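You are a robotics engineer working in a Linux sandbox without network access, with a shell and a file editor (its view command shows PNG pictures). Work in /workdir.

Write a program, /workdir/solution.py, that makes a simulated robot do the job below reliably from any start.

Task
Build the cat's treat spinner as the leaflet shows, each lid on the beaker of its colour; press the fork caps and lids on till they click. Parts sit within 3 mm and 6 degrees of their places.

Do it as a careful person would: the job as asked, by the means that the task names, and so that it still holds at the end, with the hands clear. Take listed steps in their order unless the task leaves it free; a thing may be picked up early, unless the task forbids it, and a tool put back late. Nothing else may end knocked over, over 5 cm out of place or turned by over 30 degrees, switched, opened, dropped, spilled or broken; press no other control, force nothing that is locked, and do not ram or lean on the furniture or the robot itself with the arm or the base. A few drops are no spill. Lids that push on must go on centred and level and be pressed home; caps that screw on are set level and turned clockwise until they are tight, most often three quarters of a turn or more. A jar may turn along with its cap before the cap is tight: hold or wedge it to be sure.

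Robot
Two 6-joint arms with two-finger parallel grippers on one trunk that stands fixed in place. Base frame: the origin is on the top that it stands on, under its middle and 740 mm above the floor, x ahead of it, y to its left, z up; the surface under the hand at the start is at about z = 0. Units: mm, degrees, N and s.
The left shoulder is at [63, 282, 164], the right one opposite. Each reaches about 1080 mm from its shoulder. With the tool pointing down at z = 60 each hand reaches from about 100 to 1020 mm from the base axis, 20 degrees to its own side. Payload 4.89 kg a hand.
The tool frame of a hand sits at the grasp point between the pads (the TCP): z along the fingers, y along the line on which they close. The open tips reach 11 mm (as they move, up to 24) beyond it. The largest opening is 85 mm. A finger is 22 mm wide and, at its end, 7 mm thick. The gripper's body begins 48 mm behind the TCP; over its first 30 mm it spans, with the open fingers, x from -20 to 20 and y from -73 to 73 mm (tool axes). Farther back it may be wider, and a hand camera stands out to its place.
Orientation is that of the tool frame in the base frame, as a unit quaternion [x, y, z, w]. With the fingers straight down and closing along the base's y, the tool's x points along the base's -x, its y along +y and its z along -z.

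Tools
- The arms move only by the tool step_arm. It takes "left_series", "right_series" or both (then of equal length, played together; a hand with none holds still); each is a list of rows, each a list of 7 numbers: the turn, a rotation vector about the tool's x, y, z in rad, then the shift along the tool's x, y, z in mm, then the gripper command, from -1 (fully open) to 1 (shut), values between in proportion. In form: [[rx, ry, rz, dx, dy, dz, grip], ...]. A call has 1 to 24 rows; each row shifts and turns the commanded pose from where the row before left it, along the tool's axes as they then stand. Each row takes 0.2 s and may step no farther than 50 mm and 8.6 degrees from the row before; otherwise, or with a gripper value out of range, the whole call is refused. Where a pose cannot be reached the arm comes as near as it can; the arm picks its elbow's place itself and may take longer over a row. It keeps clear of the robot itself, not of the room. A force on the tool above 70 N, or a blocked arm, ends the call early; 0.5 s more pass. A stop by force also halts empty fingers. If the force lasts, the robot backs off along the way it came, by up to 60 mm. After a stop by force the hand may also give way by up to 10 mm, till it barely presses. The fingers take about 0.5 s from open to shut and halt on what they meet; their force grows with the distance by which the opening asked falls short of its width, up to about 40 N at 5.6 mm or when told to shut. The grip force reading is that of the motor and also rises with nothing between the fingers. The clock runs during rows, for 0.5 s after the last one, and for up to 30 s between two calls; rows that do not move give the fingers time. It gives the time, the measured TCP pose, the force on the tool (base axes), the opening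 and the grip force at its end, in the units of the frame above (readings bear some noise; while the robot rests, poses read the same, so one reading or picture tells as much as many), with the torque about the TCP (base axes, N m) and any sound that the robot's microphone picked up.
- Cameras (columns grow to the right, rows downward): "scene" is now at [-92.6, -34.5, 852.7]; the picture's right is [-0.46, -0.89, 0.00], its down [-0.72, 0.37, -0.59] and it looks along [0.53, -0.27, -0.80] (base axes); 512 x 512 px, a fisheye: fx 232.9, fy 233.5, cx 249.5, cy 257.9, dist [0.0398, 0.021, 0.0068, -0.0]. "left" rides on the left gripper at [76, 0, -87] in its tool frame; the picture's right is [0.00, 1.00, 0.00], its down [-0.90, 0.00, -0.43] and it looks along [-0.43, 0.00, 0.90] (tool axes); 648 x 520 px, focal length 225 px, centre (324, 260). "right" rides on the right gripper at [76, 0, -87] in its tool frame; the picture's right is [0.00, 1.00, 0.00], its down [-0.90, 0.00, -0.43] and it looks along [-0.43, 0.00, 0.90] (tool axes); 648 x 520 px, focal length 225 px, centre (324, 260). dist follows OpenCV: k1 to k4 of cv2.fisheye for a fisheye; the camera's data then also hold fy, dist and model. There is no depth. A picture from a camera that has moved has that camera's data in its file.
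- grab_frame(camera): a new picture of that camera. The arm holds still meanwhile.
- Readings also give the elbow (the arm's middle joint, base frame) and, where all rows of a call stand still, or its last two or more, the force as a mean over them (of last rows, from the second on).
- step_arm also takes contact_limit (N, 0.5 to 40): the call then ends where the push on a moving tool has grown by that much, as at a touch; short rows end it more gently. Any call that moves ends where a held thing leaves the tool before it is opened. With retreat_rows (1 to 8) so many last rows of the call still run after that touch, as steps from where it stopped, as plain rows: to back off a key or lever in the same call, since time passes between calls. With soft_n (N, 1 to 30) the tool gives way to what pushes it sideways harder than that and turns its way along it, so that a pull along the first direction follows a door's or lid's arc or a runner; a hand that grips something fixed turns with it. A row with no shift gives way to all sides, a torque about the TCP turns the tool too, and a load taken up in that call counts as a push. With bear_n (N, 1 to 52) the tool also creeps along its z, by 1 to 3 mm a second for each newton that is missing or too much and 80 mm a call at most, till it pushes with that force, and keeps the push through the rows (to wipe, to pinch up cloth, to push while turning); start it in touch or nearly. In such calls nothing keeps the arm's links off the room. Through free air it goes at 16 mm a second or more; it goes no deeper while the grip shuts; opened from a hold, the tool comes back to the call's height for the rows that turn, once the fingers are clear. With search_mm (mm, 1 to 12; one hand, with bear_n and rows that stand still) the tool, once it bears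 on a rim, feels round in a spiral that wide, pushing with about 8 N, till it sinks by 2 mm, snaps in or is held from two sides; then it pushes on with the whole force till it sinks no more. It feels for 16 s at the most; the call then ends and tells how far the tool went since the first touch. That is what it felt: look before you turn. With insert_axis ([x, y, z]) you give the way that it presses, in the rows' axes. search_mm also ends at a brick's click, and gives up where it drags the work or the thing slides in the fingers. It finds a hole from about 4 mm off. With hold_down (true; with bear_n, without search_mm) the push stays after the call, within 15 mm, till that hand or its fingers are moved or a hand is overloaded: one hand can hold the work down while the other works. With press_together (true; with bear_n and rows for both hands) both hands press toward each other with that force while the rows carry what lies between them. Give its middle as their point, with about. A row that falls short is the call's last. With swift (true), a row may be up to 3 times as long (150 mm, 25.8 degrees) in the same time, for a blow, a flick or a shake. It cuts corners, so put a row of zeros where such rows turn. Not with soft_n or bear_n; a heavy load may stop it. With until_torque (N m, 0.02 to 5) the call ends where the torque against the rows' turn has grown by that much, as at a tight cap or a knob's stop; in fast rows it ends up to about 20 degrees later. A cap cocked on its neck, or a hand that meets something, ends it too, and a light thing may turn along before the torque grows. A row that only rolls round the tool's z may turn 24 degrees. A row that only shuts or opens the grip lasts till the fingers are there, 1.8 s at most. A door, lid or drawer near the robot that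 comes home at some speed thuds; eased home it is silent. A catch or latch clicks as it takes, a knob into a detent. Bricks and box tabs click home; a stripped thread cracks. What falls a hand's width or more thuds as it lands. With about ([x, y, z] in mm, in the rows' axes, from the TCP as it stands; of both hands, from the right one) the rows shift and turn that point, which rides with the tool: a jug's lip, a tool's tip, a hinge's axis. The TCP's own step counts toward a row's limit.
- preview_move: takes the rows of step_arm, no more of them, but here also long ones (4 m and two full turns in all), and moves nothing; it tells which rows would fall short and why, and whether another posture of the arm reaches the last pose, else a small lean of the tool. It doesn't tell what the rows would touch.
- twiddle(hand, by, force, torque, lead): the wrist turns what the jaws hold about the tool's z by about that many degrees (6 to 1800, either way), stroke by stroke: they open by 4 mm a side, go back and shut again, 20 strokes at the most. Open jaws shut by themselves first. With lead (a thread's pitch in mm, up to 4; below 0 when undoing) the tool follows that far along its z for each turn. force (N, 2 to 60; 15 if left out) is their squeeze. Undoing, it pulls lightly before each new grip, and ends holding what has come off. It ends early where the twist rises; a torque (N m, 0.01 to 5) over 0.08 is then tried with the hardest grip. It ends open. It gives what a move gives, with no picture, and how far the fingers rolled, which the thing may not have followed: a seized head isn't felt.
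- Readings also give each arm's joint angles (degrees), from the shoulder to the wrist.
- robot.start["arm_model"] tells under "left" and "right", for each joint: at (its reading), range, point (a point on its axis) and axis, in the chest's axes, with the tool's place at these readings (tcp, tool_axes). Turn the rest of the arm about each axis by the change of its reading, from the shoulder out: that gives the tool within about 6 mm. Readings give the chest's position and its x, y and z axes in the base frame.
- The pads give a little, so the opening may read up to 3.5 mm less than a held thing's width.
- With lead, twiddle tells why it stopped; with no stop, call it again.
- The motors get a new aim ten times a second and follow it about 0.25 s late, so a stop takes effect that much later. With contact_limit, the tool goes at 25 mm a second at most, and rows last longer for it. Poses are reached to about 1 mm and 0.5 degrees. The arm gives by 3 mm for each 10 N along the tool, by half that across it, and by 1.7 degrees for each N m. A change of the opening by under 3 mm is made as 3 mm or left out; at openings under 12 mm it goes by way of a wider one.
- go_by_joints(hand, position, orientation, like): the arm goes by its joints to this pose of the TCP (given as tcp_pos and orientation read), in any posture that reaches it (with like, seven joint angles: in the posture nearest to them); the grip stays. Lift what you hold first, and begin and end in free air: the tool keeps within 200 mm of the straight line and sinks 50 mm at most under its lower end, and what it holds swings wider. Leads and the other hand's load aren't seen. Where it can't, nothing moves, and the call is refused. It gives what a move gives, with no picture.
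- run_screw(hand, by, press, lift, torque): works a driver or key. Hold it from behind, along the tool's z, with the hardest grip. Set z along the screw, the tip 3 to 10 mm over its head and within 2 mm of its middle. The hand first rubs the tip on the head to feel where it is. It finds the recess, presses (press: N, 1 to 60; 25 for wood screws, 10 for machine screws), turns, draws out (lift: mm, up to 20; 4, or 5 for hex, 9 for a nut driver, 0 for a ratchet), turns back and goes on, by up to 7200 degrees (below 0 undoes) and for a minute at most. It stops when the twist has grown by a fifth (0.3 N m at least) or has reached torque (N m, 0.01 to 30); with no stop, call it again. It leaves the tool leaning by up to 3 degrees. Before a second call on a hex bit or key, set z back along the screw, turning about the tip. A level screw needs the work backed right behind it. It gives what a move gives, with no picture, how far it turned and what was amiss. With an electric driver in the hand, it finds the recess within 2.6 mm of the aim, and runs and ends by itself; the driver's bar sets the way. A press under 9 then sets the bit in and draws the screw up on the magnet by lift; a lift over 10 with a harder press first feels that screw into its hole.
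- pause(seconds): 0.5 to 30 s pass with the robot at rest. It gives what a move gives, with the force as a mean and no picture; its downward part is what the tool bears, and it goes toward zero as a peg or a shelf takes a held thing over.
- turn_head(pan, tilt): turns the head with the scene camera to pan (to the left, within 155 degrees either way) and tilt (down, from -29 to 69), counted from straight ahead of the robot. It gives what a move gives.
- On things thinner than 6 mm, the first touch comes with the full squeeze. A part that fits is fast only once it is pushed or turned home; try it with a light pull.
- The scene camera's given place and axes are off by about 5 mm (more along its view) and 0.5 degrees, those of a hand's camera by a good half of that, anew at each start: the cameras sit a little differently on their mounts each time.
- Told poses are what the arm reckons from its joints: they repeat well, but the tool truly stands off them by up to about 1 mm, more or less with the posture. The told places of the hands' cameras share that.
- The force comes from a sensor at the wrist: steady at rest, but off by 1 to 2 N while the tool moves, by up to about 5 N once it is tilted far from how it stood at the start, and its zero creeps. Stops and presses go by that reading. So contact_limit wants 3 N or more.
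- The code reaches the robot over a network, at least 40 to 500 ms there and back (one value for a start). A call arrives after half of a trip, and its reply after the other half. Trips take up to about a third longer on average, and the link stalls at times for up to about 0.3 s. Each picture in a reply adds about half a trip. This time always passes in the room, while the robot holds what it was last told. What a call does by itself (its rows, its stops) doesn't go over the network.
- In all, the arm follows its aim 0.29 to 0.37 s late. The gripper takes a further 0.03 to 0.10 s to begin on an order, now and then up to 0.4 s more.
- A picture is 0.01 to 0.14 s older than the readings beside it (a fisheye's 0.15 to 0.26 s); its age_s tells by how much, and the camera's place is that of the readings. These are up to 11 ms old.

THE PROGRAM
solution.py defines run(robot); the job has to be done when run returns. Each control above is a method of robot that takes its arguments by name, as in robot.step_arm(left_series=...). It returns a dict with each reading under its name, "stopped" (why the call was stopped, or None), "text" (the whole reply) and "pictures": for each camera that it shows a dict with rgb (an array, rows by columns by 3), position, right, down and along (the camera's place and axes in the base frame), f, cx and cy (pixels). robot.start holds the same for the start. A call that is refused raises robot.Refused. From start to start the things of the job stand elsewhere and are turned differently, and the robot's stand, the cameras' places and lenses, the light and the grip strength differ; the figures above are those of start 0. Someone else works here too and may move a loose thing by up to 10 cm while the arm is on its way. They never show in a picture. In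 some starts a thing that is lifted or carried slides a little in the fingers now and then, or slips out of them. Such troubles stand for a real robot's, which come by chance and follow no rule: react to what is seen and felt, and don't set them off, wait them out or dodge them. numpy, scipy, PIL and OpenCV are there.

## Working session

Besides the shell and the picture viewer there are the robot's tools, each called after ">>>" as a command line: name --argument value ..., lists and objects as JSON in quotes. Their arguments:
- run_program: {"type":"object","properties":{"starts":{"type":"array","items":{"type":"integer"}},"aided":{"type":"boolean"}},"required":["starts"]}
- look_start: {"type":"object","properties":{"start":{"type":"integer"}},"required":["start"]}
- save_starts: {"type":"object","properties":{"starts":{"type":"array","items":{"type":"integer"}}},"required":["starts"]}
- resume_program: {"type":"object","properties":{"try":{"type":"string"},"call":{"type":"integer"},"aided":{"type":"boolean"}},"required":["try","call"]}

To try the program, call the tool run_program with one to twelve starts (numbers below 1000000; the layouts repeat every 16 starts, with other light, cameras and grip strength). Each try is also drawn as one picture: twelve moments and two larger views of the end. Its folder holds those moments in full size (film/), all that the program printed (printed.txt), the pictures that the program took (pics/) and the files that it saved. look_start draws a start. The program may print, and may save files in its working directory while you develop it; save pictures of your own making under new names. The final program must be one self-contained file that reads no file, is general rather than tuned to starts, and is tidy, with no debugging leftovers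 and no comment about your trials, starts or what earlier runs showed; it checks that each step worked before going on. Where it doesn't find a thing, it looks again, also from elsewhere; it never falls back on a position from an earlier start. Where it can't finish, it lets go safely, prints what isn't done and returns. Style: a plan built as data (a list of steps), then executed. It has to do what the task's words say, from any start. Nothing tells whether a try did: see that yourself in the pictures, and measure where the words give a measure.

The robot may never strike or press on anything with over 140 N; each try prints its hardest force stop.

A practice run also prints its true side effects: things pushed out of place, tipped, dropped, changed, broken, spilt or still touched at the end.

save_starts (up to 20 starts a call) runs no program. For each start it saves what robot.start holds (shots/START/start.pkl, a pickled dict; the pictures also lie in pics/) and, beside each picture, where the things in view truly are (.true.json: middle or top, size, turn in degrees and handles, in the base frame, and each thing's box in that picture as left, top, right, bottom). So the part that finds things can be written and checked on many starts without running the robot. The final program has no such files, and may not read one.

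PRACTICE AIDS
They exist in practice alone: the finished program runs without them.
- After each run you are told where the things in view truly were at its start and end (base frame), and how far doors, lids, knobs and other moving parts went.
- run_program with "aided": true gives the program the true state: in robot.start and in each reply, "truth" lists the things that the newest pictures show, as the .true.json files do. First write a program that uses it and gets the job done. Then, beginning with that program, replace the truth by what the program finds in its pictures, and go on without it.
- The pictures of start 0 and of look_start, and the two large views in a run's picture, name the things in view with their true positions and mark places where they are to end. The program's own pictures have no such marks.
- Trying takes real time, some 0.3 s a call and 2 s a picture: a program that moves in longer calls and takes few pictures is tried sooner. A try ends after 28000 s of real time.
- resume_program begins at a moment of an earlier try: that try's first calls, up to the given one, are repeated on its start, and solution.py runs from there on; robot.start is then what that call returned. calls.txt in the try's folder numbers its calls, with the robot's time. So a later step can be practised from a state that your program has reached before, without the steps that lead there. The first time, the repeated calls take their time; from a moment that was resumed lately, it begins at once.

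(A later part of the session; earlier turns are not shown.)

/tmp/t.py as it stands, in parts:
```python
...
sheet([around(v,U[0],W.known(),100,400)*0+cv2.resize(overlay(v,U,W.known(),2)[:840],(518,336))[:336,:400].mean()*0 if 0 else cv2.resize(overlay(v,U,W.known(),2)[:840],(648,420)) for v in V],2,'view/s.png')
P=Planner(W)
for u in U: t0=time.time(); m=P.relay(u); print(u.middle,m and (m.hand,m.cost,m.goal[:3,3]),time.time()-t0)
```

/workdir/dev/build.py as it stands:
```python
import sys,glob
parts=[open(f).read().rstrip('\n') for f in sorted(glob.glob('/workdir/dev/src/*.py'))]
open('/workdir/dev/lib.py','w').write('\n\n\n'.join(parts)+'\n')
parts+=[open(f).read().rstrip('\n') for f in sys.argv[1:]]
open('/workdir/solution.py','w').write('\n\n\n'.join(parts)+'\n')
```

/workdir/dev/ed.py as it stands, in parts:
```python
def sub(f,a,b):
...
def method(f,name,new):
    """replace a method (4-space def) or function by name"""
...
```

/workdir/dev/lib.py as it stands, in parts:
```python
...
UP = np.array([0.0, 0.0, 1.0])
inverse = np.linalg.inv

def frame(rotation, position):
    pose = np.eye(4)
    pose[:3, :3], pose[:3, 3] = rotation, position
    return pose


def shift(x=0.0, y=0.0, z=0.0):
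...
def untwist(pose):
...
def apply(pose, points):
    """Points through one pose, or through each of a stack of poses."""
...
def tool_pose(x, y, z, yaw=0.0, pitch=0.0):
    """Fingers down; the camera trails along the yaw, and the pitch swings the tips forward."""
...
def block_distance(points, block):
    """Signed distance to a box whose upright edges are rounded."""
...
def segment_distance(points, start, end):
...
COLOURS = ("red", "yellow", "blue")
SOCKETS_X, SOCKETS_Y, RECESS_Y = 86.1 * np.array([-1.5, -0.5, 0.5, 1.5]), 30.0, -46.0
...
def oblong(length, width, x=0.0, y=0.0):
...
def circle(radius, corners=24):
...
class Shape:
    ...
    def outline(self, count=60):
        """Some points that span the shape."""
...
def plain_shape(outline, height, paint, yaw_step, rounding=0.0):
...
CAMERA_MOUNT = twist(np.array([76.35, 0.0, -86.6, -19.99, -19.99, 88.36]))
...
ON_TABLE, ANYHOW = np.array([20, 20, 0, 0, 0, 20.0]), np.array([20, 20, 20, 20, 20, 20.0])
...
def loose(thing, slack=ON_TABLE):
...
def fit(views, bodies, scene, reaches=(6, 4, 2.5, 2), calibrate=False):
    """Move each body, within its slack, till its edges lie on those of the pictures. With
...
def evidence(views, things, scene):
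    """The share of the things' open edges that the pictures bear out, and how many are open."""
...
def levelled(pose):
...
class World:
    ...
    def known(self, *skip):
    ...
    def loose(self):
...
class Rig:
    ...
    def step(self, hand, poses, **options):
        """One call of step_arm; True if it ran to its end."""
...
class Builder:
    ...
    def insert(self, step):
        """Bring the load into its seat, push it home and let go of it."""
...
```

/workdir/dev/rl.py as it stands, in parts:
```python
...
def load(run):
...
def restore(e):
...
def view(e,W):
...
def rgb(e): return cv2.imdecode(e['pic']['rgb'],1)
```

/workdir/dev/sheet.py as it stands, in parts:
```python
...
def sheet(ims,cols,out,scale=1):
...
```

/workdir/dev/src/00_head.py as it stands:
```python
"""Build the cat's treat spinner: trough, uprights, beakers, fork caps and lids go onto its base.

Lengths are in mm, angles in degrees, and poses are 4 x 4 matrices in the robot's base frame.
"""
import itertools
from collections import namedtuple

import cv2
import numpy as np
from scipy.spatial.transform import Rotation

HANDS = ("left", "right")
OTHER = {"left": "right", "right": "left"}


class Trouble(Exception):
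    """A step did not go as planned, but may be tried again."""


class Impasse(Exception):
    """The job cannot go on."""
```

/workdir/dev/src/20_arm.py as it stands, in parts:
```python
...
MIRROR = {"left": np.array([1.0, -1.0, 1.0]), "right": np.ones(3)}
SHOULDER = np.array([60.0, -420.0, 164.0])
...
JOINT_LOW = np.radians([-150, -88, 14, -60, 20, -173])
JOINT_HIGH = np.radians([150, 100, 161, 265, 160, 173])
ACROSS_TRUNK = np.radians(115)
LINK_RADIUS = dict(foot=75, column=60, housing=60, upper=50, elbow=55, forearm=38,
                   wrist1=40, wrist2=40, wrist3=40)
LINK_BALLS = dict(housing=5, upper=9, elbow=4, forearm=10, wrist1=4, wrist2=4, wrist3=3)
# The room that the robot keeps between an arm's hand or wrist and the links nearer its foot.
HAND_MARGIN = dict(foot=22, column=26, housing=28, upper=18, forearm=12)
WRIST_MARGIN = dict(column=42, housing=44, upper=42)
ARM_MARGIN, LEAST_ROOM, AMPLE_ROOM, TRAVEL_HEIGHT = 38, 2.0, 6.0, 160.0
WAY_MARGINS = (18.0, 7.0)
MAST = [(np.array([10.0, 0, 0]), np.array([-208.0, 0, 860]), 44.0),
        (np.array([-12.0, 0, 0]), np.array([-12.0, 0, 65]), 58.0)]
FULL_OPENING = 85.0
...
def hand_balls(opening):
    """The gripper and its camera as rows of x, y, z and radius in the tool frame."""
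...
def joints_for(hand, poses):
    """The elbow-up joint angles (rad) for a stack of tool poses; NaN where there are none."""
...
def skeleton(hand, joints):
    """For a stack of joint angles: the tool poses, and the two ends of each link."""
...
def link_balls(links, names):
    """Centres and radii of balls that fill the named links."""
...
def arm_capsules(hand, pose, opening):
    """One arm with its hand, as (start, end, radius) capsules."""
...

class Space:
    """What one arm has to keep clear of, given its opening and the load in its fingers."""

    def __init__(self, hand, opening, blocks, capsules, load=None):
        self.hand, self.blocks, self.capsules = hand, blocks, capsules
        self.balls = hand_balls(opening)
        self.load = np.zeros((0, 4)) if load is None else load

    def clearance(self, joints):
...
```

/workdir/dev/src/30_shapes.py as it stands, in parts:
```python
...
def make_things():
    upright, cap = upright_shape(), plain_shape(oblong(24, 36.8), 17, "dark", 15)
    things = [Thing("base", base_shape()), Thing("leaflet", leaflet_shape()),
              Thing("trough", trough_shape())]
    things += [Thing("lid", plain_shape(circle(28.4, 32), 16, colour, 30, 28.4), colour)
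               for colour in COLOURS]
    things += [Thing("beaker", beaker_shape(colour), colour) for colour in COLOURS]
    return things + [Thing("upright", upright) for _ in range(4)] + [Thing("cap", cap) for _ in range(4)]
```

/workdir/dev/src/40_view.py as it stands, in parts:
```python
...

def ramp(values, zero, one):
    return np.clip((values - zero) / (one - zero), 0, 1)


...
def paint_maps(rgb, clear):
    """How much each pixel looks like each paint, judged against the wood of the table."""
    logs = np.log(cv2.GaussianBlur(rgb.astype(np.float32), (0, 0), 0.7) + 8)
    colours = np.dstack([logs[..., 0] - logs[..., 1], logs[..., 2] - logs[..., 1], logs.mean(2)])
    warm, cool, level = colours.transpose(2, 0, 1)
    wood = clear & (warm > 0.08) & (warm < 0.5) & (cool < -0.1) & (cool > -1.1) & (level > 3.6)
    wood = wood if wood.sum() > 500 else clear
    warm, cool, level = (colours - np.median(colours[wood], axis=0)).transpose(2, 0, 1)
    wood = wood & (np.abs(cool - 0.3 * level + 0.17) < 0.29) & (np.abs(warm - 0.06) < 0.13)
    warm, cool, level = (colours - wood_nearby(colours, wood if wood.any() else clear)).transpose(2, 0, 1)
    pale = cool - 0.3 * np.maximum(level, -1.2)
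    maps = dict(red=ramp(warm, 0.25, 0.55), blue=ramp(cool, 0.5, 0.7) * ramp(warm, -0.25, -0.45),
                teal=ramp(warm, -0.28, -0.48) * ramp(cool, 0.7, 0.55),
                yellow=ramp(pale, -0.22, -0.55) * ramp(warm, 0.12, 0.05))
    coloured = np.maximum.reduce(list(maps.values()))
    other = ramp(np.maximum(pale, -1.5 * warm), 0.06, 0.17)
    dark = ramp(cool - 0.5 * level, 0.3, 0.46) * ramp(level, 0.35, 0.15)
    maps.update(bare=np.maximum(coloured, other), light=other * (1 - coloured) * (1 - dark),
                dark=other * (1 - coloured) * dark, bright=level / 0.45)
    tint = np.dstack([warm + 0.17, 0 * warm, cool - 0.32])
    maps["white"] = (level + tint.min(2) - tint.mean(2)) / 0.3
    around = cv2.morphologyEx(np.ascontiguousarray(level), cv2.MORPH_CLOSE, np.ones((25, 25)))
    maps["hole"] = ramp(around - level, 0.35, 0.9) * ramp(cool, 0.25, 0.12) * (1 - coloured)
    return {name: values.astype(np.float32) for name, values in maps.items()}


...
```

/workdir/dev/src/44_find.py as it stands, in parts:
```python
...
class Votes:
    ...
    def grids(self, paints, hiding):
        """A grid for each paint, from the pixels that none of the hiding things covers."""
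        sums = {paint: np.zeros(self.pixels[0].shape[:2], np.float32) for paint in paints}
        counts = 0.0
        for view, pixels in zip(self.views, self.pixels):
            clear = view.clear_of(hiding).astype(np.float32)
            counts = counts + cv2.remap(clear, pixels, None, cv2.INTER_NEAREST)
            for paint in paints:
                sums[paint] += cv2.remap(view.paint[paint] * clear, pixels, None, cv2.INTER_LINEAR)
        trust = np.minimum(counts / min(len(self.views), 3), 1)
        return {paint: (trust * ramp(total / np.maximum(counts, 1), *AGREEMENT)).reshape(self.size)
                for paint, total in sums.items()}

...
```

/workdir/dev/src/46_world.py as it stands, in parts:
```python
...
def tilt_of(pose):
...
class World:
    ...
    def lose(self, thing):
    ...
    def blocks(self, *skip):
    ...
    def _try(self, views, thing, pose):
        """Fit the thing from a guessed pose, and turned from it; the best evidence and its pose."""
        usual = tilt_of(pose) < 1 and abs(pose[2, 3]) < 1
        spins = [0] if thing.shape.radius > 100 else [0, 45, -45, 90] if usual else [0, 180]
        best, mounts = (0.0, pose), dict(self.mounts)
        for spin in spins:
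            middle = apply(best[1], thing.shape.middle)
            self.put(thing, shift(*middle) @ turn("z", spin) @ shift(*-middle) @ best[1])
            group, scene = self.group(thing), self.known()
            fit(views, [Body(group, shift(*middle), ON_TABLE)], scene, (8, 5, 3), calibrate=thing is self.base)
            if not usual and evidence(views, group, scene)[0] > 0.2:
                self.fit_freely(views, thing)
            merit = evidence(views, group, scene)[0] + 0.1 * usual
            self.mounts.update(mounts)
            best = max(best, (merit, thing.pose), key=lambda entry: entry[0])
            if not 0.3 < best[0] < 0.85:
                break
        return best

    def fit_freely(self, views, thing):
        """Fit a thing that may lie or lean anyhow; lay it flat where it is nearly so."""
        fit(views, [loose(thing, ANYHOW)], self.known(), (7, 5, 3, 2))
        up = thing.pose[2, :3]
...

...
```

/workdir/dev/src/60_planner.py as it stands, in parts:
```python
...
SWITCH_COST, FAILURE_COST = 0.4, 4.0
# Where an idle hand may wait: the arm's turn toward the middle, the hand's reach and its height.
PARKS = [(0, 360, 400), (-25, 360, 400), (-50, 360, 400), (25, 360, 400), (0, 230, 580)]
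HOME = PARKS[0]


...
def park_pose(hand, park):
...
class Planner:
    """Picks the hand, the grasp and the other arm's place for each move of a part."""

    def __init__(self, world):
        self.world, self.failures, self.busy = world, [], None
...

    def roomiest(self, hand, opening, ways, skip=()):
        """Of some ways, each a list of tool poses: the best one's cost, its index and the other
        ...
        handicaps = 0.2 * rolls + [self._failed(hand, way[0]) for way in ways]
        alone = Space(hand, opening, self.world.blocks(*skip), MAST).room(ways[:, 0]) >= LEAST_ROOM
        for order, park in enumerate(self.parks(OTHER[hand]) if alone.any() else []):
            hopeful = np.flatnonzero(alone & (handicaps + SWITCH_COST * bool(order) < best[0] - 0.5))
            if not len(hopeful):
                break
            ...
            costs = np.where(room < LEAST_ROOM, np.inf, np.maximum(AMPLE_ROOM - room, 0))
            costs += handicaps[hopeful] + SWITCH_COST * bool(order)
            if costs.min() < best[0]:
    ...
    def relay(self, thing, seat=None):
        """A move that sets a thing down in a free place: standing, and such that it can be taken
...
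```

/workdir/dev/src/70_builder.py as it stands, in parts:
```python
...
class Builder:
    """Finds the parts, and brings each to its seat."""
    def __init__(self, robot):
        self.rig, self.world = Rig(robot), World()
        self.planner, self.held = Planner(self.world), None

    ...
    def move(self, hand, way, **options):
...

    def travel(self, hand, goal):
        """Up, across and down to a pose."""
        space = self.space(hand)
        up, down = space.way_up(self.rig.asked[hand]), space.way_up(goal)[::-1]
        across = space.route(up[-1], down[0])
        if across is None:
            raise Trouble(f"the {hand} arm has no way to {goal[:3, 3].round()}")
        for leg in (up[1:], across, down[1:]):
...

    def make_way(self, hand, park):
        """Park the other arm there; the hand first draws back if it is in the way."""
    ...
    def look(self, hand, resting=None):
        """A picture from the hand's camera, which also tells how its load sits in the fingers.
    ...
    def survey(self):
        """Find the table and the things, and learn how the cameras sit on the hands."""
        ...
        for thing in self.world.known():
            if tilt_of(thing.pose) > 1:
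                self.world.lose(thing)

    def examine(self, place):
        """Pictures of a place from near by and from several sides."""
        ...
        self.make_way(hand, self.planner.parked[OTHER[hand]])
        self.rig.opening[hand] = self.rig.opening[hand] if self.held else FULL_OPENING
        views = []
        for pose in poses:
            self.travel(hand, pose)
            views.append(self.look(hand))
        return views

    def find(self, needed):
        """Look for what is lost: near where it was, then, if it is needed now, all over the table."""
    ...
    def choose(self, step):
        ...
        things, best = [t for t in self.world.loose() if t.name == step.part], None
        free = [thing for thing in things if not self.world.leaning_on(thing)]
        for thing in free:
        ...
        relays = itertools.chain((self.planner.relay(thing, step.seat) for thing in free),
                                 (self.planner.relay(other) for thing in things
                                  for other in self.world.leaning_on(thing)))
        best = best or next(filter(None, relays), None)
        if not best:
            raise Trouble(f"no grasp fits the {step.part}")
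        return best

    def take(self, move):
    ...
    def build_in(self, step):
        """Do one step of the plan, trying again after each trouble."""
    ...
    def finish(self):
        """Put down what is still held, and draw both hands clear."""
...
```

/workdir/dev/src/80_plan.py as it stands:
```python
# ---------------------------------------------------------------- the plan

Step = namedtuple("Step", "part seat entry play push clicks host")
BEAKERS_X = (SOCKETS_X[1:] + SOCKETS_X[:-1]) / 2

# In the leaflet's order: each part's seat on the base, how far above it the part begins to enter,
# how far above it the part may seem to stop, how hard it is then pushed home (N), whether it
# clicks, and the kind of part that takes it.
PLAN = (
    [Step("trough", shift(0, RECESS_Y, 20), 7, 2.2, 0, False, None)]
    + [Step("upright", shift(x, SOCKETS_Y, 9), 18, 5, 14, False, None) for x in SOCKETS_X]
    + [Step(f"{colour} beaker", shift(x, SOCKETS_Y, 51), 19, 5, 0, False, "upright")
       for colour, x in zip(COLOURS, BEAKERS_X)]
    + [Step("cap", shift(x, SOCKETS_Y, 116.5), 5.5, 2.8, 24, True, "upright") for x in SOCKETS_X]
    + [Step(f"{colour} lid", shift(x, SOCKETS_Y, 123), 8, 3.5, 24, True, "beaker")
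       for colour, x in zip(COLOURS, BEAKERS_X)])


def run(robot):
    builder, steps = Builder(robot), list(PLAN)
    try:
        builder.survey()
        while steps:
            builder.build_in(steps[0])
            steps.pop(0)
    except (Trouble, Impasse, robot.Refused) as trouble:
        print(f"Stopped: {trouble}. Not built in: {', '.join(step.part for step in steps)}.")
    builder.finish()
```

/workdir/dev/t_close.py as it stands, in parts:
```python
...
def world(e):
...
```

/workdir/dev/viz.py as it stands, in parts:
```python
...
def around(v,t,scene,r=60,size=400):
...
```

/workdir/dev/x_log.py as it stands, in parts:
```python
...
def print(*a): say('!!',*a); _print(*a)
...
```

```bash
cd /workdir && grep -E "^(STEP| take|   load|   ref|!!|   lower|   aim|   released)" runs/020_start0/trace.txt | awk '/STEP cap/,/STEP red lid/' | cut -c1-150 | head -32; cat > /tmp/t3.py <<'E'
import sys; sys.path.insert(0,'/workdir/dev')
from rl import *
L=load('020_start0'); ims=[]
for i in (64,65,70,71,76,77):
    im=rgb(L[i])[215:345,259:389]; ims.append(cv2.resize(np.clip((im/255.)**.7*255,0,255).astype(np.uint8),None,fx=3,fy=3,interpolation=cv2.INTER_CUBIC))
sheet(ims[::2]+ims[1::2],3,'view/s.png')
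E
python3 /tmp/t3.py
```

```text
STEP cap call 219 pic 62 t=433
 take cap [448.9, 203.8, 8.5] right cost 0.6 tilt 0/0 park (-25, 360, 400) 
   ref  64 [-0.5, -0.0, 0.1, 0.0, -0.0, 0.0] ev 0.42/26 ([-1.0, -0.6, -0.5], 0.0, 0.0, 0)
   load 65 [0.0, -0.0, -0.1, -0.0, -0.0, 0.0] ev 0.66/26 ([-0.5, -0.8, -0.6], 0.1, 0.1, 0)
   aim base [-0.2, -0.3, -0.5, -0.0, -0.1, -0.1] ev 0.62/440 host [0.0, 0.3] ([-0.6, -0.5, -0.5], 0.2, 0.1, 0)
   load 66 [-0.0, -0.0, -0.1, -0.0, 0.0, 0.0] ev 0.69/24 ([-0.6, -1.7, -0.8], 0.1, 0.1, 0)
   aim base [0.6, 0.0, 0.0, -0.1, -0.0, -0.0] ev 0.61/370 host [0.0, 0.1] ([-0.5, -1.0, -0.5], 0.1, 0.2, 0)
   lower 6 -> [0.0, -0.3, 0.5] clicks 0
   lower 24 -> [0.2, 0.4, -0.8] clicks 1
   released ([0.3, -0.5, -1.1], 0.1, 0.2, 0)
STEP cap call 244 pic 68 t=476
 take cap [355.2, 194.0, 8.5] right cost 0.4 tilt 0/0 park (-25, 360, 400) 
   ref  70 [0.4, 0.0, -0.7, -0.0, -0.0, 0.0] ev 0.42/26 ([-2.4, 0.0, -0.5], 0.7, 0.2, 0)
   load 71 [0.0, -0.0, 2.0, -0.0, 0.0, -0.0] ev 0.67/16 ([-1.2, -1.9, 2.5], 0.3, 0.4, 0)
   aim base [0.1, -0.0, 0.1, 0.1, 0.0, 0.0] ev 0.69/507 host [0.1, 0.1] ([-0.6, -1.1, -0.3], 0.2, 0.1, 0)
   load 72 [-0.0, -0.0, -2.0, 0.0, 0.0, 0.0] ev 0.74/26 ([-1.2, -0.9, -0.1], 0.2, 0.2, 0)
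   aim base [-0.3, 0.0, 0.4, 0.0, -0.0, -0.0] ev 0.69/478 host [0.0, 0.1] ([-0.6, -0.8, 0.1], 0.2, 0.1, 0)
   lower 6 -> [0.4, 0.1, 3.5] clicks 0
   lower 24 -> [0.3, 0.0, -0.8] clicks 1
   released ([-0.1, -0.8, -0.3], 0.4, 0.4, 0)
STEP cap call 267 pic 74 t=520
 take cap [312.1, 334.3, 8.5] right cost 0.5 tilt 0/0 park (-25, 360, 400) 
   ref  76 [0.0, 0.0, 0.9, -0.0, -0.0, -0.0] ev 0.46/24 ([-1.8, -0.2, -0.5], -0.5, 0.2, 0)
   load 77 [0.0, 0.0, 2.2, 0.0, -0.0, 0.0] ev 0.67/16 ([-1.2, -1.7, 2.2], -0.0, 0.4, 0)
   aim base [-0.0, -0.0, -0.3, -0.1, 0.2, -0.0] ev 0.65/477 host [-0.0, 0.0] ([-0.6, -0.9, -0.2], 0.1, 0.0, 0)
   load 78 [-0.0, 0.0, -2.1, -0.0, 0.0, -0.0] ev 0.78/24 ([-0.6, -1.6, 0.2], 0.0, 0.2, 0)
   aim base [0.0, 0.1, 0.1, 0.0, -0.0, -0.0] ev 0.63/358 host [-0.2, -0.0] ([-0.5, -0.9, -0.2], 0.1, 0.0, 0)
   lower 6 -> [0.2, 0.1, 3.2] clicks 0
   lower 24 -> [0.6, -0.2, -0.5] clicks 1
   released ([-0.1, -1.5, -0.2], 0.0, 0.0, 0)
STEP cap call 290 pic 80 t=561
 take cap [645.9, 190.1, 8.5] left cost 0.8 tilt 0/0 park (-25, 360, 400) 
```

View /workdir/view/s.png

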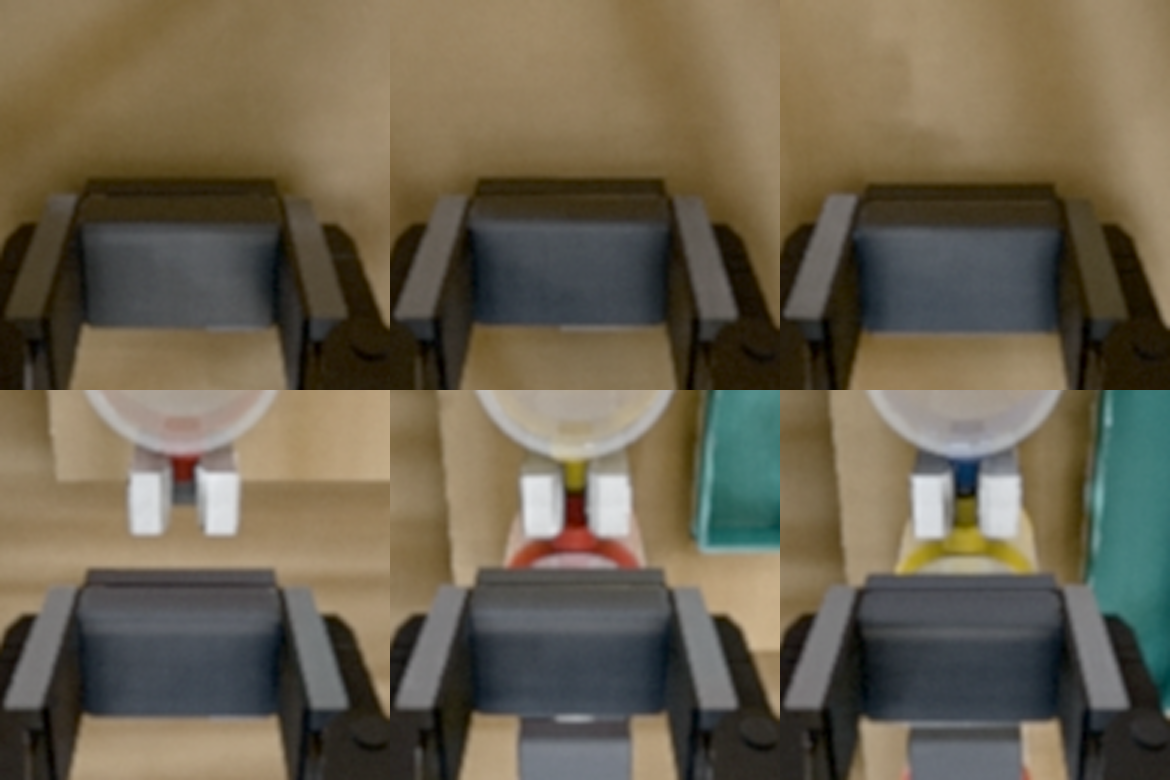

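```bash
cd /workdir && cat > dev/t_dims.py <<'E'
from rl import *
kind=sys.argv[1]; cases=[]
for run in ('020_start0','020_start3','017_start2'):
    L=load(run)
    for i,e in enumerate(L):
        if e['name'] not in('take','insert'): continue
        W=restore(e); h=e['state']['held']
        tool=frame(Rotation.from_matrix(np.c_[e['pic']['right'],e['pic']['down'],e['pic']['along']]).as_matrix(),e['pic']['position'])@inverse(CAMERA_MOUNT)
        C=[t for t in W.loose() if t.kind==kind and np.linalg.norm(t.middle-tool[:3,3])<150]
        if e['name']=='take' and C:
            t=min(C,key=lambda t:np.linalg.norm(t.middle-tool[:3,3])); cases.append((W,view(e,W),t,levelled(t.pose),bool(h),run[-1]+':%d'%i))
print(len(cases))
def score(shape,show=False):
    R=[]
    for W,v,t,p,h,n in cases:
        t.shape=shape; t.pose=p; fit([v],[loose(t,ON_TABLE*(1,1,1,1,1,kind!='lid'))],W.known(),(5,3,2)); R.append((h,evidence([v],[t],W.known())[0]))
        if show: print(n,t.name[0],'H' if h else '','%.2f'%R[-1][1],end=' | ')
    R=np.array(R); return R[R[:,0]==0,1].mean().round(3),R[R[:,0]==1,1].mean().round(3),R[:,1].min().round(2)
if kind=='cap':
    for lx in (24,23.3,22.6,22):
        for ly in (36.8,36,35.2):
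            print(lx,ly,[tuple(map(float,score(plain_shape(oblong(lx,ly),h,'dark',15)))) for h in (17,16)])
else:
    import copy
    def lid(r,h):
        S={c:plain_shape(circle(r,32),h,c,30,r) for c in COLOURS}; R=[]
        for W,v,t,p,hd,n in cases:
            t.shape=S[t.colour]; t.pose=p; fit([v],[loose(t,ON_TABLE*(1,1,1,1,1,0))],W.known(),(5,3,2)); R.append((COLOURS.index(t.colour),evidence([v],[t],W.known())[0]))
        R=np.array(R); return [(float(R[R[:,0]==k,1].mean().round(2)),float(R[R[:,0]==k,1].min().round(2))) for k in range(3)]
    for r in (28.8,28.4,28,27.6):
        for h in (16,15): print(r,h,lid(r,h))
E
python3 dev/t_dims.py cap & python3 dev/t_dims.py lid > /tmp/lid.txt; wait; cat /tmp/lid.txt
```

```text
43
24 36.8 [(0.787, 0.733, 0.0), (0.789, 0.755, 0.0)]
24 36 [(0.784, 0.748, 0.0), (0.781, 0.762, 0.0)]
24 35.2 [(0.74, 0.75, 0.0), (0.726, 0.744, 0.0)]
23.3 36.8 [(0.793, 0.754, 0.0), (0.805, 0.735, 0.0)]
23.3 36 [(0.791, 0.772, 0.0), (0.784, 0.734, 0.0)]
23.3 35.2 [(0.744, 0.762, 0.0), (0.723, 0.721, 0.0)]
22.6 36.8 [(0.802, 0.748, 0.0), (0.78, 0.625, 0.0)]
22.6 36 [(0.793, 0.754, 0.0), (0.754, 0.616, 0.0)]
22.6 35.2 [(0.743, 0.738, 0.0), (0.679, 0.587, 0.0)]
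22 36.8 [(0.773, 0.67, 0.0), (0.743, 0.57, 0.0)]
22 36 [(0.755, 0.678, 0.0), (0.714, 0.572, 0.0)]
22 35.2 [(0.689, 0.677, 0.0), (0.637, 0.54, 0.0)]
38
28.8 16 [(0.88, 0.71), (0.58, 0.43), (0.81, 0.59)]
28.8 15 [(0.88, 0.7), (0.57, 0.43), (0.83, 0.64)]
28.4 16 [(0.89, 0.69), (0.57, 0.35), (0.81, 0.58)]
28.4 15 [(0.86, 0.72), (0.52, 0.35), (0.79, 0.48)]
28 16 [(0.85, 0.64), (0.49, 0.3), (0.78, 0.45)]
28 15 [(0.74, 0.56), (0.45, 0.26), (0.73, 0.54)]
27.6 16 [(0.7, 0.54), (0.42, 0.27), (0.68, 0.54)]
27.6 15 [(0.64, 0.46), (0.4, 0.27), (0.63, 0.5)]
```

```bash
cd /workdir && cat > /tmp/t3.py <<'E'
import sys; sys.path.insert(0,'/workdir/dev')
from rl import *
ims=[];maps=[]
for run in ('020_start0','020_start3','017_start2'):
    L=load(run); n=0
    for i,e in enumerate(L):
        if e['name'] not in('take',) or e['state']['held']: continue
        W=restore(e); t=W.things[4]
        if t.pose is None or t.seat is not None or np.linalg.norm(t.middle-e['poses'][e['cam']][:3,3])>150: continue
        v=view(e,W); t.pose=levelled(t.pose); fit([v],[loose(t,ON_TABLE*(1,1,1,1,1,0))],W.known(),(5,3,2)); ev=evidence([v],[t],W.known())
        if ev[0]>.55 or n>1: continue
        n+=1; print(run,i,ev)
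        ims.append(around(v,t,W.known(),70,280)); v.rgb=np.dstack([v.paint['yellow']*255]*3); maps.append(around(v,t,W.known(),70,280))
sheet(ims+maps,len(ims),'view/s.png')
E
python3 /tmp/t3.py
```

```text
020_start0 92 (np.float64(0.49176081948944117), 42)
020_start0 93 (np.float64(0.4578266839723677), 32)
020_start3 112 (np.float64(0.46716537461181196), 42)
```

View /workdir/view/s.png

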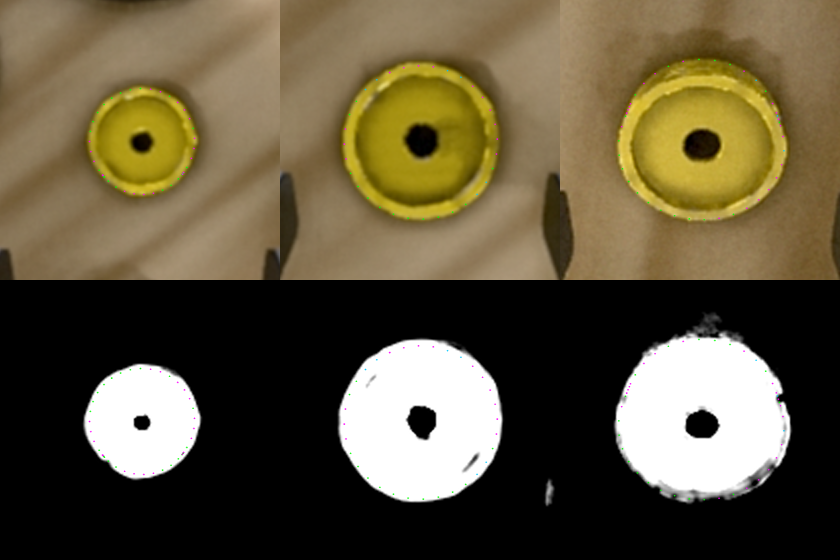

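```bash
cd /workdir && cat > /tmp/e.py <<'E'
import sys; sys.path.insert(0,'/workdir/dev')
from ed import *
sub('40_view.py','''def ramp(values, zero, one):
    return np.clip((values - zero) / (one - zero), 0, 1)
''','''def ramp(values, zero, one, most=1):
    return np.clip((values - zero) / (one - zero), 0, most)
''')
sub('40_view.py','''    maps = dict(red=ramp(warm, 0.25, 0.55), blue=ramp(cool, 0.5, 0.7) * ramp(warm, -0.25, -0.45),
                teal=ramp(warm, -0.28, -0.48) * ramp(cool, 0.7, 0.55),
                yellow=ramp(pale, -0.22, -0.55) * ramp(warm, 0.12, 0.05))
    coloured = np.maximum.reduce(list(maps.values()))
''','''    maps = dict(red=ramp(warm, 0.25, 0.55), blue=ramp(cool, 0.5, 0.7) * ramp(warm, -0.25, -0.45),
                teal=ramp(warm, -0.28, -0.48) * ramp(cool, 0.7, 0.55),
                yellow=ramp(pale, -0.22, -0.55, 5) * ramp(warm, 0.12, 0.05))
    coloured = np.minimum(np.maximum.reduce(list(maps.values())), 1)
''')
sub('44_find.py','cv2.remap(view.paint[paint] * clear, pixels, None, cv2.INTER_LINEAR)','cv2.remap(np.minimum(view.paint[paint], clear), pixels, None, cv2.INTER_LINEAR)')
sub('30_shapes.py','oblong(24, 36.8), 17','oblong(23.5, 36.8), 17')
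E
python3 /tmp/e.py && python3 dev/build.py && sed -i 's/for r in (28.8,28.4,28,27.6)/for r in (28.8,28.4,28)/; s/for h in (16,15): print(r/for h in (16,): print(r/' dev/t_dims.py && python3 dev/t_dims.py lid
```

```text
38
28.8 16 [(0.88, 0.71), (0.85, 0.6), (0.81, 0.59)]
28.4 16 [(0.89, 0.69), (0.85, 0.65), (0.81, 0.58)]
28 16 [(0.85, 0.64), (0.7, 0.55), (0.78, 0.45)]
```

```bash
cd /workdir && cat > /tmp/e.py <<'E'
import sys,re; sys.path.insert(0,'/workdir/dev')
from ed import *
f='/workdir/dev/src/20_arm.py'; s=open(f).read()
s=s[:s.index('class Space:')]+'''def free_pans(hand, pose, blocks):
    """Between which pans the arm can turn, from this pose, before its shoulder sweeps into something."""
    now = joints_for(hand, [pose])[0, 0]
    pans = now + np.radians(np.arange(-300, 301, 2))
    ends = skeleton(hand, np.c_[pans, np.zeros((len(pans), 5))])[1]["housing"][1]
    gaps = np.min([block_distance(ends, block) for block in blocks], axis=0) - LINK_RADIUS["housing"]
    blocked = pans[gaps < min(gaps[len(pans) // 2], 0) - 1]
    return (min(blocked[blocked < now].max(initial=-9) + PAN_MARGIN, now - 0.01),
            max(blocked[blocked > now].min(initial=9) - PAN_MARGIN, now + 0.01))


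def joint_line(first, last):
    """Closely spaced postures on the straight line in the joints, without the first."""
    return np.linspace(first, last, int(10 * np.abs((last - first) * JOINT_WEIGHTS).max()) + 3)[1:]


def connect(start, goal, clear):
    """The corners of a way between two postures on which all is clear; or None. Two trees of ways
    grow from the ends, at random and toward each other, till they meet."""
    def grow(tree, aim):
        way = min(tree, key=lambda way: np.linalg.norm((way[-1] - aim) * JOINT_WEIGHTS))
        line = joint_line(way[-1], aim)
        count = np.cumprod(clear(line)).sum()
        longer = [way + [posture] for posture in line[:count][::-4]]
        tree += longer
        return (longer + [way])[0], count == len(line)

    rng, trees = np.random.default_rng(0), ([[start]], [[goal]])
    if clear(joint_line(start, goal)).all():
        return [start, goal]
    for attempt in range(MOST_GROWTH):
        side = attempt % 2
        stray = rng.normal(0, 0.15 + 0.5 * rng.random() * min(attempt / 60, 1), 6) * (1, 1, 1, 0.5, 0.5, 2)
        stray[3] += stray[1] + stray[2]
        ours = grow(trees[side], start + rng.random() * (goal - start) + stray)[0]
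        theirs, met = grow(trees[1 - side], ours[-1])
        if met:
            return straightened((ours + theirs[-2::-1])[::1 - 2 * side], clear)
    return None


def straightened(way, clear):
    """A way with its corners cut as far as that is clear."""
    rest = [posture for a, b in zip(way, way[1:]) for posture in joint_line(a, b)[::-4][::-1]]
    corners = way[:1]
    while rest:
        index = next(k for k in reversed(range(len(rest)))
                     if k == 0 or clear(joint_line(corners[-1], rest[k])).all())
        corners, rest = corners + [rest[index]], rest[index + 1:]
    return corners


class Space:
    """What one arm has to keep clear of, given where it is, its opening and the load in its fingers."""

    def __init__(self, hand, pose, opening, blocks, capsules, load=None):
        self.hand, self.blocks, self.capsules = hand, blocks, capsules
        self.balls = hand_balls(opening) if load is None else np.vstack([hand_balls(opening), load])
        low, high = free_pans(hand, pose, blocks)
        self.low, self.high = np.r_[max(low, JOINT_LOW[0]), JOINT_LOW[1:]], np.r_[min(high, JOINT_HIGH[0]), JOINT_HIGH[1:]]

    def clearance(self, joints):
        """Three rows: for each posture the room left to the robot itself and its joints' limits,
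        to the things, and to the table."""
        limits = np.c_[joints - self.low, self.high - joints, ACROSS_TRUNK - joints[:, :2] @ (1, 0.75)].min(1)
        rooms, near = np.full((3, len(joints)), -99.0), limits > -0.1
        if not near.any():
            return rooms
        poses, links = skeleton(self.hand, joints[near])
        tool = apply(poses, self.balls[:, :3]), self.balls[:, 3]
        wrist = link_balls(links, ("wrist1", "wrist2", "wrist3"))
        arm = link_balls(links, ("upper", "elbow", "forearm"))
        centres = np.concatenate([tool[0], wrist[0], arm[0]], 1)
        radii = np.concatenate([tool[1], wrist[1], arm[1]])
        gaps = [segment_distance(centres, a, b) - radii - r for a, b, r in self.capsules]
        for (points, sizes), margins in ((tool, HAND_MARGIN), (wrist, WRIST_MARGIN)):
            gaps += [segment_distance(points, links[n][0][:, None], links[n][1][:, None])
                     - sizes - LINK_RADIUS[n] - margin for n, margin in margins.items()]
        rooms[0, near] = np.minimum(np.concatenate(gaps, 1).min(1), 200 * limits[near])
        rooms[1, near] = np.min([(block_distance(centres, b) - radii).min(1) for b in self.blocks], 0)
        rooms[2, near] = (centres[..., 2] - radii)[:, :-len(arm[1])].min(1)
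        return rooms

    def room(self, poses):
        """For each tool pose, the least room left; under LEAST_ROOM it should not be taken."""
        own, things, table = self.clearance(joints_for(self.hand, poses))
        return np.minimum.reduce([things, LEAST_ROOM + own / 2, 2.5 * table])

    def way_up(self, pose):
        """Poses that lead up to the height of travel, or as far as there is room: straight up if
        that is clear, else slanting back along the fingers."""
        rise = TRAVEL_HEIGHT - (apply(pose, self.balls[:, :3])[:, 2] - self.balls[:, 3]).min()
        if rise < 5:
            return [pose]
        back = pose[:3, 2] * (1, 1, 0) / min(pose[2, 2], -0.5)
        ways = []
        for slant in (0, 0.5, 1):
            way = [shift(*(height * (UP + slant * back))) @ pose
                   for height in np.linspace(0, rise, int(rise / 12) + 2)]
            room = self.room(way)
            ways.append(way[:np.cumprod(room >= min(room[0] - 0.3, LEAST_ROOM)).sum()])
        return max(ways, key=len)

    def route(self, first, last):
        """A clear way up, across and down from one pose to another, as legs of tool poses; or None."""
        up, down = self.way_up(first), self.way_up(last)[::-1]
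        ends = joints_for(self.hand, [up[-1], down[0]])
        rooms = self.clearance(ends)
        for wanted in WAY_ROOMS if rooms[:, 1].min() >= 0 else ():
            def clear(joints):
                places = skeleton(self.hand, joints)[0][:, :3, 3]
                near_ends = [rooms[:, [k]] - 1 + 0.1 * np.linalg.norm(places - end[:3, 3], axis=1)
                             for k, end in enumerate((up[-1], down[0]))]
                return (self.clearance(joints) >= np.minimum(np.minimum(*near_ends), np.c_[wanted])).all(0)

            corners = connect(*ends, clear)
            if corners:
                across = [list(skeleton(self.hand, joint_line(a, b))[0]) for a, b in zip(corners, corners[1:])]
                return [leg for leg in [up[1:], *across, down[1:]] if leg]
        return None
'''
s=s.replace('ACROSS_TRUNK = np.radians(115)\n','JOINT_WEIGHTS = np.array([4, 4, 3, 2, 2, 1])\nACROSS_TRUNK, PAN_MARGIN = np.radians([115, 5])\n')
s=s.replace('WAY_MARGINS = (18.0, 7.0)\n','# The room wanted under way to the robot itself, to the things and to the table; the second will do.\nWAY_ROOMS, MOST_GROWTH = ([0.0, 18.0, 140.0], [0.0, 7.0, 20.0]), 300\n')
s=s.replace('dict(housing=5, upper=9','dict(upper=9')
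open(f,'w').write(s)

sub('60_planner.py','''PARKS = [(0, 360, 400), (-25, 360, 400), (-50, 360, 400), (25, 360, 400), (0, 230, 580)]
HOME = PARKS[0]
''','''PARKS = [(0, 360, 400), (-25, 360, 400), (-50, 360, 400), (25, 360, 400), (0, 230, 580), (30, 230, 580),
         (-90, 360, 400)]
''')
f='/workdir/dev/src/60_planner.py'; s=open(f).read()
a=s.index('    def __init__(self, world):'); b=s.index('    def roomiest')
s=s[:a]+'''    def __init__(self, world, rig):
        self.world, self.rig, self.failures, self.busy = world, rig, [], None
        self.parked = {hand: PARKS[0] for hand in HANDS}

    def space(self, hand, opening, other_pose=None, skip=(), load=None):
        other = [] if other_pose is None else arm_capsules(OTHER[hand], other_pose, FULL_OPENING)
        capsules = MAST + [(a, b, radius + ARM_MARGIN) for a, b, radius in other]
        return Space(hand, self.rig.pose(hand), opening, self.world.blocks(*skip), capsules, load)

    def parks(self, hand):
        """The places where an idle arm can wait, the handiest first."""
        room = self.space(hand, FULL_OPENING).room([park_pose(hand, park) for park in PARKS])
        pan = np.degrees(joints_for(hand, [self.rig.pose(hand)])[0, 0])
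        return list(itertools.compress(PARKS, room >= AMPLE_ROOM)) or [(pan, 230, 580)]

'''+s[b:]
open(f,'w').write(s)
sub('60_planner.py','''        alone = Space(hand, opening, self.world.blocks(*skip), MAST).room(ways[:, 0]) >= LEAST_ROOM
        for order, park in enumerate(self.parks(OTHER[hand]) if alone.any() else []):
            hopeful = np.flatnonzero(alone & (handicaps + SWITCH_COST * bool(order) < best[0] - 0.5))
''','''        alone = self.space(hand, opening, skip=skip).room(ways[:, 0]) >= LEAST_ROOM
        parks, present = self.parks(OTHER[hand]) if alone.any() else [], self.parked[OTHER[hand]]
        for park in sorted(parks, key=lambda park: park != present):
            bother = SWITCH_COST * (park != present)
            hopeful = np.flatnonzero(alone & (handicaps + bother < best[0] - 0.5))
''')
sub('60_planner.py','costs += handicaps[hopeful] + SWITCH_COST * bool(order)','costs += handicaps[hopeful] + bother')

sub('70_builder.py','Planner(self.world), None','Planner(self.world, self.rig), None')
method('70_builder.py','travel','''    def travel(self, hand, goal):
        legs = self.space(hand).route(self.rig.asked[hand], goal)
        if legs is None:
            raise NoWay(f"the {hand} arm has no way to {goal[:3, 3].round()}")
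        for leg in legs:
            self.move(hand, leg)
''')
method('70_builder.py','park','''    def park(self, hand, park=None):
        park = park or self.planner.parks(hand)[0]
        goal = park_pose(hand, park)
        if np.abs(untwist(inverse(goal) @ self.rig.pose(hand))).max() > 5:
            self.travel(hand, goal)
        self.planner.parked[hand] = park
''')
method('70_builder.py','make_way','''    def make_way(self, hand, park=None):
        """Park the other arm; the hand first draws back if it is in the way."""
        self.planner.busy = hand
        try:
            self.park(OTHER[hand], park)
        except NoWay:
            self.park(hand)
            self.park(OTHER[hand], park)
''')
method('70_builder.py','tour','''    def visit(self, hand, poses):
        """Pictures from those of some poses that the hand can get to."""
        views = []
        if not self.load(hand)[1]:
            self.rig.opening[hand] = FULL_OPENING
        for pose in poses:
            if self.space(hand).room([pose])[0] >= LEAST_ROOM:
                with contextlib.suppress(NoWay):
                    self.travel(hand, pose)
                    views.append(self.look(hand))
        return views

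    def tour(self, rows):
        """Pictures from some survey poses, by both hands."""
        views = []
        for hand in HANDS:
            self.make_way(hand)
            side = -MIRROR[hand][1]
            views += self.visit(hand, [tool_pose(x, side * y, z, side * yaw, pitch) for x, y, z, yaw, pitch in rows])
        return views
''')
sub('70_builder.py','''        self.rig.opening[hand] = self.rig.opening[hand] if self.held else FULL_OPENING
        views = []
        for pose in poses:
            self.travel(hand, pose)
            views.append(self.look(hand))
        return views
''','''        return self.visit(hand, poses)
''')
sub('00_head.py','import itertools\n','import contextlib\nimport itertools\n')
sub('00_head.py','''class Impasse''','''class NoWay(Trouble):
    """An arm finds no clear way to a pose, and has not moved."""


class Impasse''')
sub('70_builder.py','''                                 (self.planner.relay(other) for thing in things
                                  for other in self.world.leaning_on(thing)))
        best = best or next(filter(None, relays), None)
        if not best:
''','''                                 (self.planner.relay(other) for thing in things
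                                  for other in self.world.crowding(thing) if not self.world.leaning_on(other)))
        best = best or next(filter(None, relays), None)
        if not best:
            for thing in things:
                self.world.lose(thing)
''')
method('46_world.py','leaning_on','''    def crowding(self, thing, within=45):
        """The loose parts near a thing, the nearest first."""
        gaps = {other: min(block_distance(apply(other.pose, other.shape.outline()), b).min() for b in thing.blocks())
                for other in self.loose() if other is not thing and other.kind not in ("base", "leaflet")}
        return sorted((other for other in gaps if gaps[other] < within), key=gaps.get)

    def leaning_on(self, thing):
        """The loose parts that rest on this one."""
        return [other for other in self.crowding(thing, 5) if np.abs(other.pose[2, :3]).max() < 0.998]
''')
sub('46_world.py','''            if not usual and evidence(views, group, scene)[0] > 0.2:
                self.fit_freely(views, thing)
''','''            if not usual and evidence(views, group, scene)[0] > 0.2:
                self.fit_freely(views, thing)
                self._slide_along(views, thing)
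''')
sub('46_world.py','''    def fit_freely(''','''    def _slide_along(self, views, thing):
        """Where a thing fits only in part, try whether it lies farther along its length."""
        def merit(pose):
            thing.pose = pose
            return evidence(views, [thing], self.known())[0]

        start, length = thing.pose, np.eye(3)[np.ptp(thing.shape.corners, axis=0).argmax()]
        if 0.3 < merit(start) < 0.7 and thing.shape.radius > 40:
            thing.pose = max((start @ shift(*(along * length)) for along in range(-56, 57, 4)), key=merit)
            self.fit_freely(views, thing)

    def fit_freely(''')
f='/workdir/dev/src/80_plan.py'
open(f,'w').write('''# ---------------------------------------------------------------- the plan

Step = namedtuple("Step", "stage part seat entry play push clicks host")
BEAKERS_X = (SOCKETS_X[1:] + SOCKETS_X[:-1]) / 2

# For each part: its picture in the leaflet, its seat on the base, how far above that it begins to
# enter, how far above it the part may seem to stop, how hard it is then pushed home (N), whether
# it clicks, and the kind of part that takes it.
PLAN = (
    [Step(2, "trough", shift(0, RECESS_Y, 20), 7, 2.2, 0, False, None)]
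    + [Step(3, "upright", shift(x, SOCKETS_Y, 9), 18, 5, 14, False, None) for x in SOCKETS_X]
    + [Step(4, f"{colour} beaker", shift(x, SOCKETS_Y, 51), 19, 5, 0, False, "upright")
       for colour, x in zip(COLOURS, BEAKERS_X)]
    + [Step(5, "cap", shift(x, SOCKETS_Y, 116.5), 5.5, 2.8, 24, True, "upright") for x in SOCKETS_X]
    + [Step(6, f"{colour} lid", shift(x, SOCKETS_Y, 123), 8, 3.5, 24, True, "beaker")
       for colour, x in zip(COLOURS, BEAKERS_X)])


def in_order(steps, base_pose):
    """The leaflet's order; within a picture, parts that would hem in a shoulder come last."""
    def shoulder_gap(step):
        place = (base_pose @ step.seat)[:2, 3]
        return min(300, *(np.linalg.norm(place - (SHOULDER * MIRROR[hand])[:2]) for hand in HANDS))

    return sorted(steps, key=lambda step: (step.stage, -shoulder_gap(step)))


def run(robot):
    builder, steps = Builder(robot), PLAN
    try:
        builder.survey()
        steps = in_order(steps, builder.world.base.pose)
        while steps:
            builder.build_in(steps[0])
            steps.pop(0)
    except (Trouble, Impasse, robot.Refused) as trouble:
        print(f"Stopped: {trouble}. Not built in: {', '.join(step.part for step in steps)}.")
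    builder.finish()
''')
sub('70_builder.py','''            if tilt_of(thing.pose) > 1:
                self.world.lose(thing)
''','''            if tilt_of(thing.pose) > 1:
                self.world.lose(thing)
        self.find("base")
''')
E
python3 /tmp/e.py && python3 dev/build.py && sed -i 's/^P=Planner(W)/class R:\n    pose=staticmethod(lambda h:park_pose(h,PARKS[0]))\nP=Planner(W,R)/; /^sheet/d' /tmp/t.py && time python3 /tmp/t.py | cut -c1-220
```

```text
['right', 'right', 'right', 'right'] {'left': array([ 3.92,  2.02,  0.21,  0.15, -0.25,  0.01]), 'right': array([  1.75,  -1.66, -10.2 ,  -0.08,   0.19,   0.04])}
trough (array([280.72, 288.43,  11.  ]), np.float64(8.537736462515939e-07), array([0., 0., 1.]), array([ 0.,  1., -0.]), (np.float64(0.8213003451458157), 532))
upright (array([462.73,  -6.6 ,  56.5 ]), np.float64(0.0), array([-0.,  0.,  1.]), array([ 0.82,  0.58, -0.  ]), (np.float64(0.7780742578016565), 86))
upright (array([412.19, 195.16,  56.5 ]), np.float64(0.0), array([-0., -0.,  1.]), array([1.  , 0.08, 0.  ]), (np.float64(0.8607831137919063), 292))
upright (array([145.97, 185.74,  15.  ]), np.float64(89.99999246420396), array([ 0.48, -0.88,  0.  ]), array([0.88, 0.48, 0.  ]), (np.float64(0.7221327346443263), 282))
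upright (array([210.29, 233.03,  21.04]), np.float64(79.85163425835846), array([0.74, 0.65, 0.18]), array([ 0.25, -0.02, -0.97]), (np.float64(0.8422693784843462), 336))
[array([210.29, 233.03,  21.04])]
[145.97 185.74  15.  ] ('left', np.float64(6.852182384288485), array([498., 266.,   0.])) 0.7082128524780273
[210.29 233.03  21.04] ('right', np.float64(9.44638164510603), array([498., 266.,   0.])) 0.9837822914123535
real	0m8.837s
user	0m8.861s
sys	0m0.132s
```

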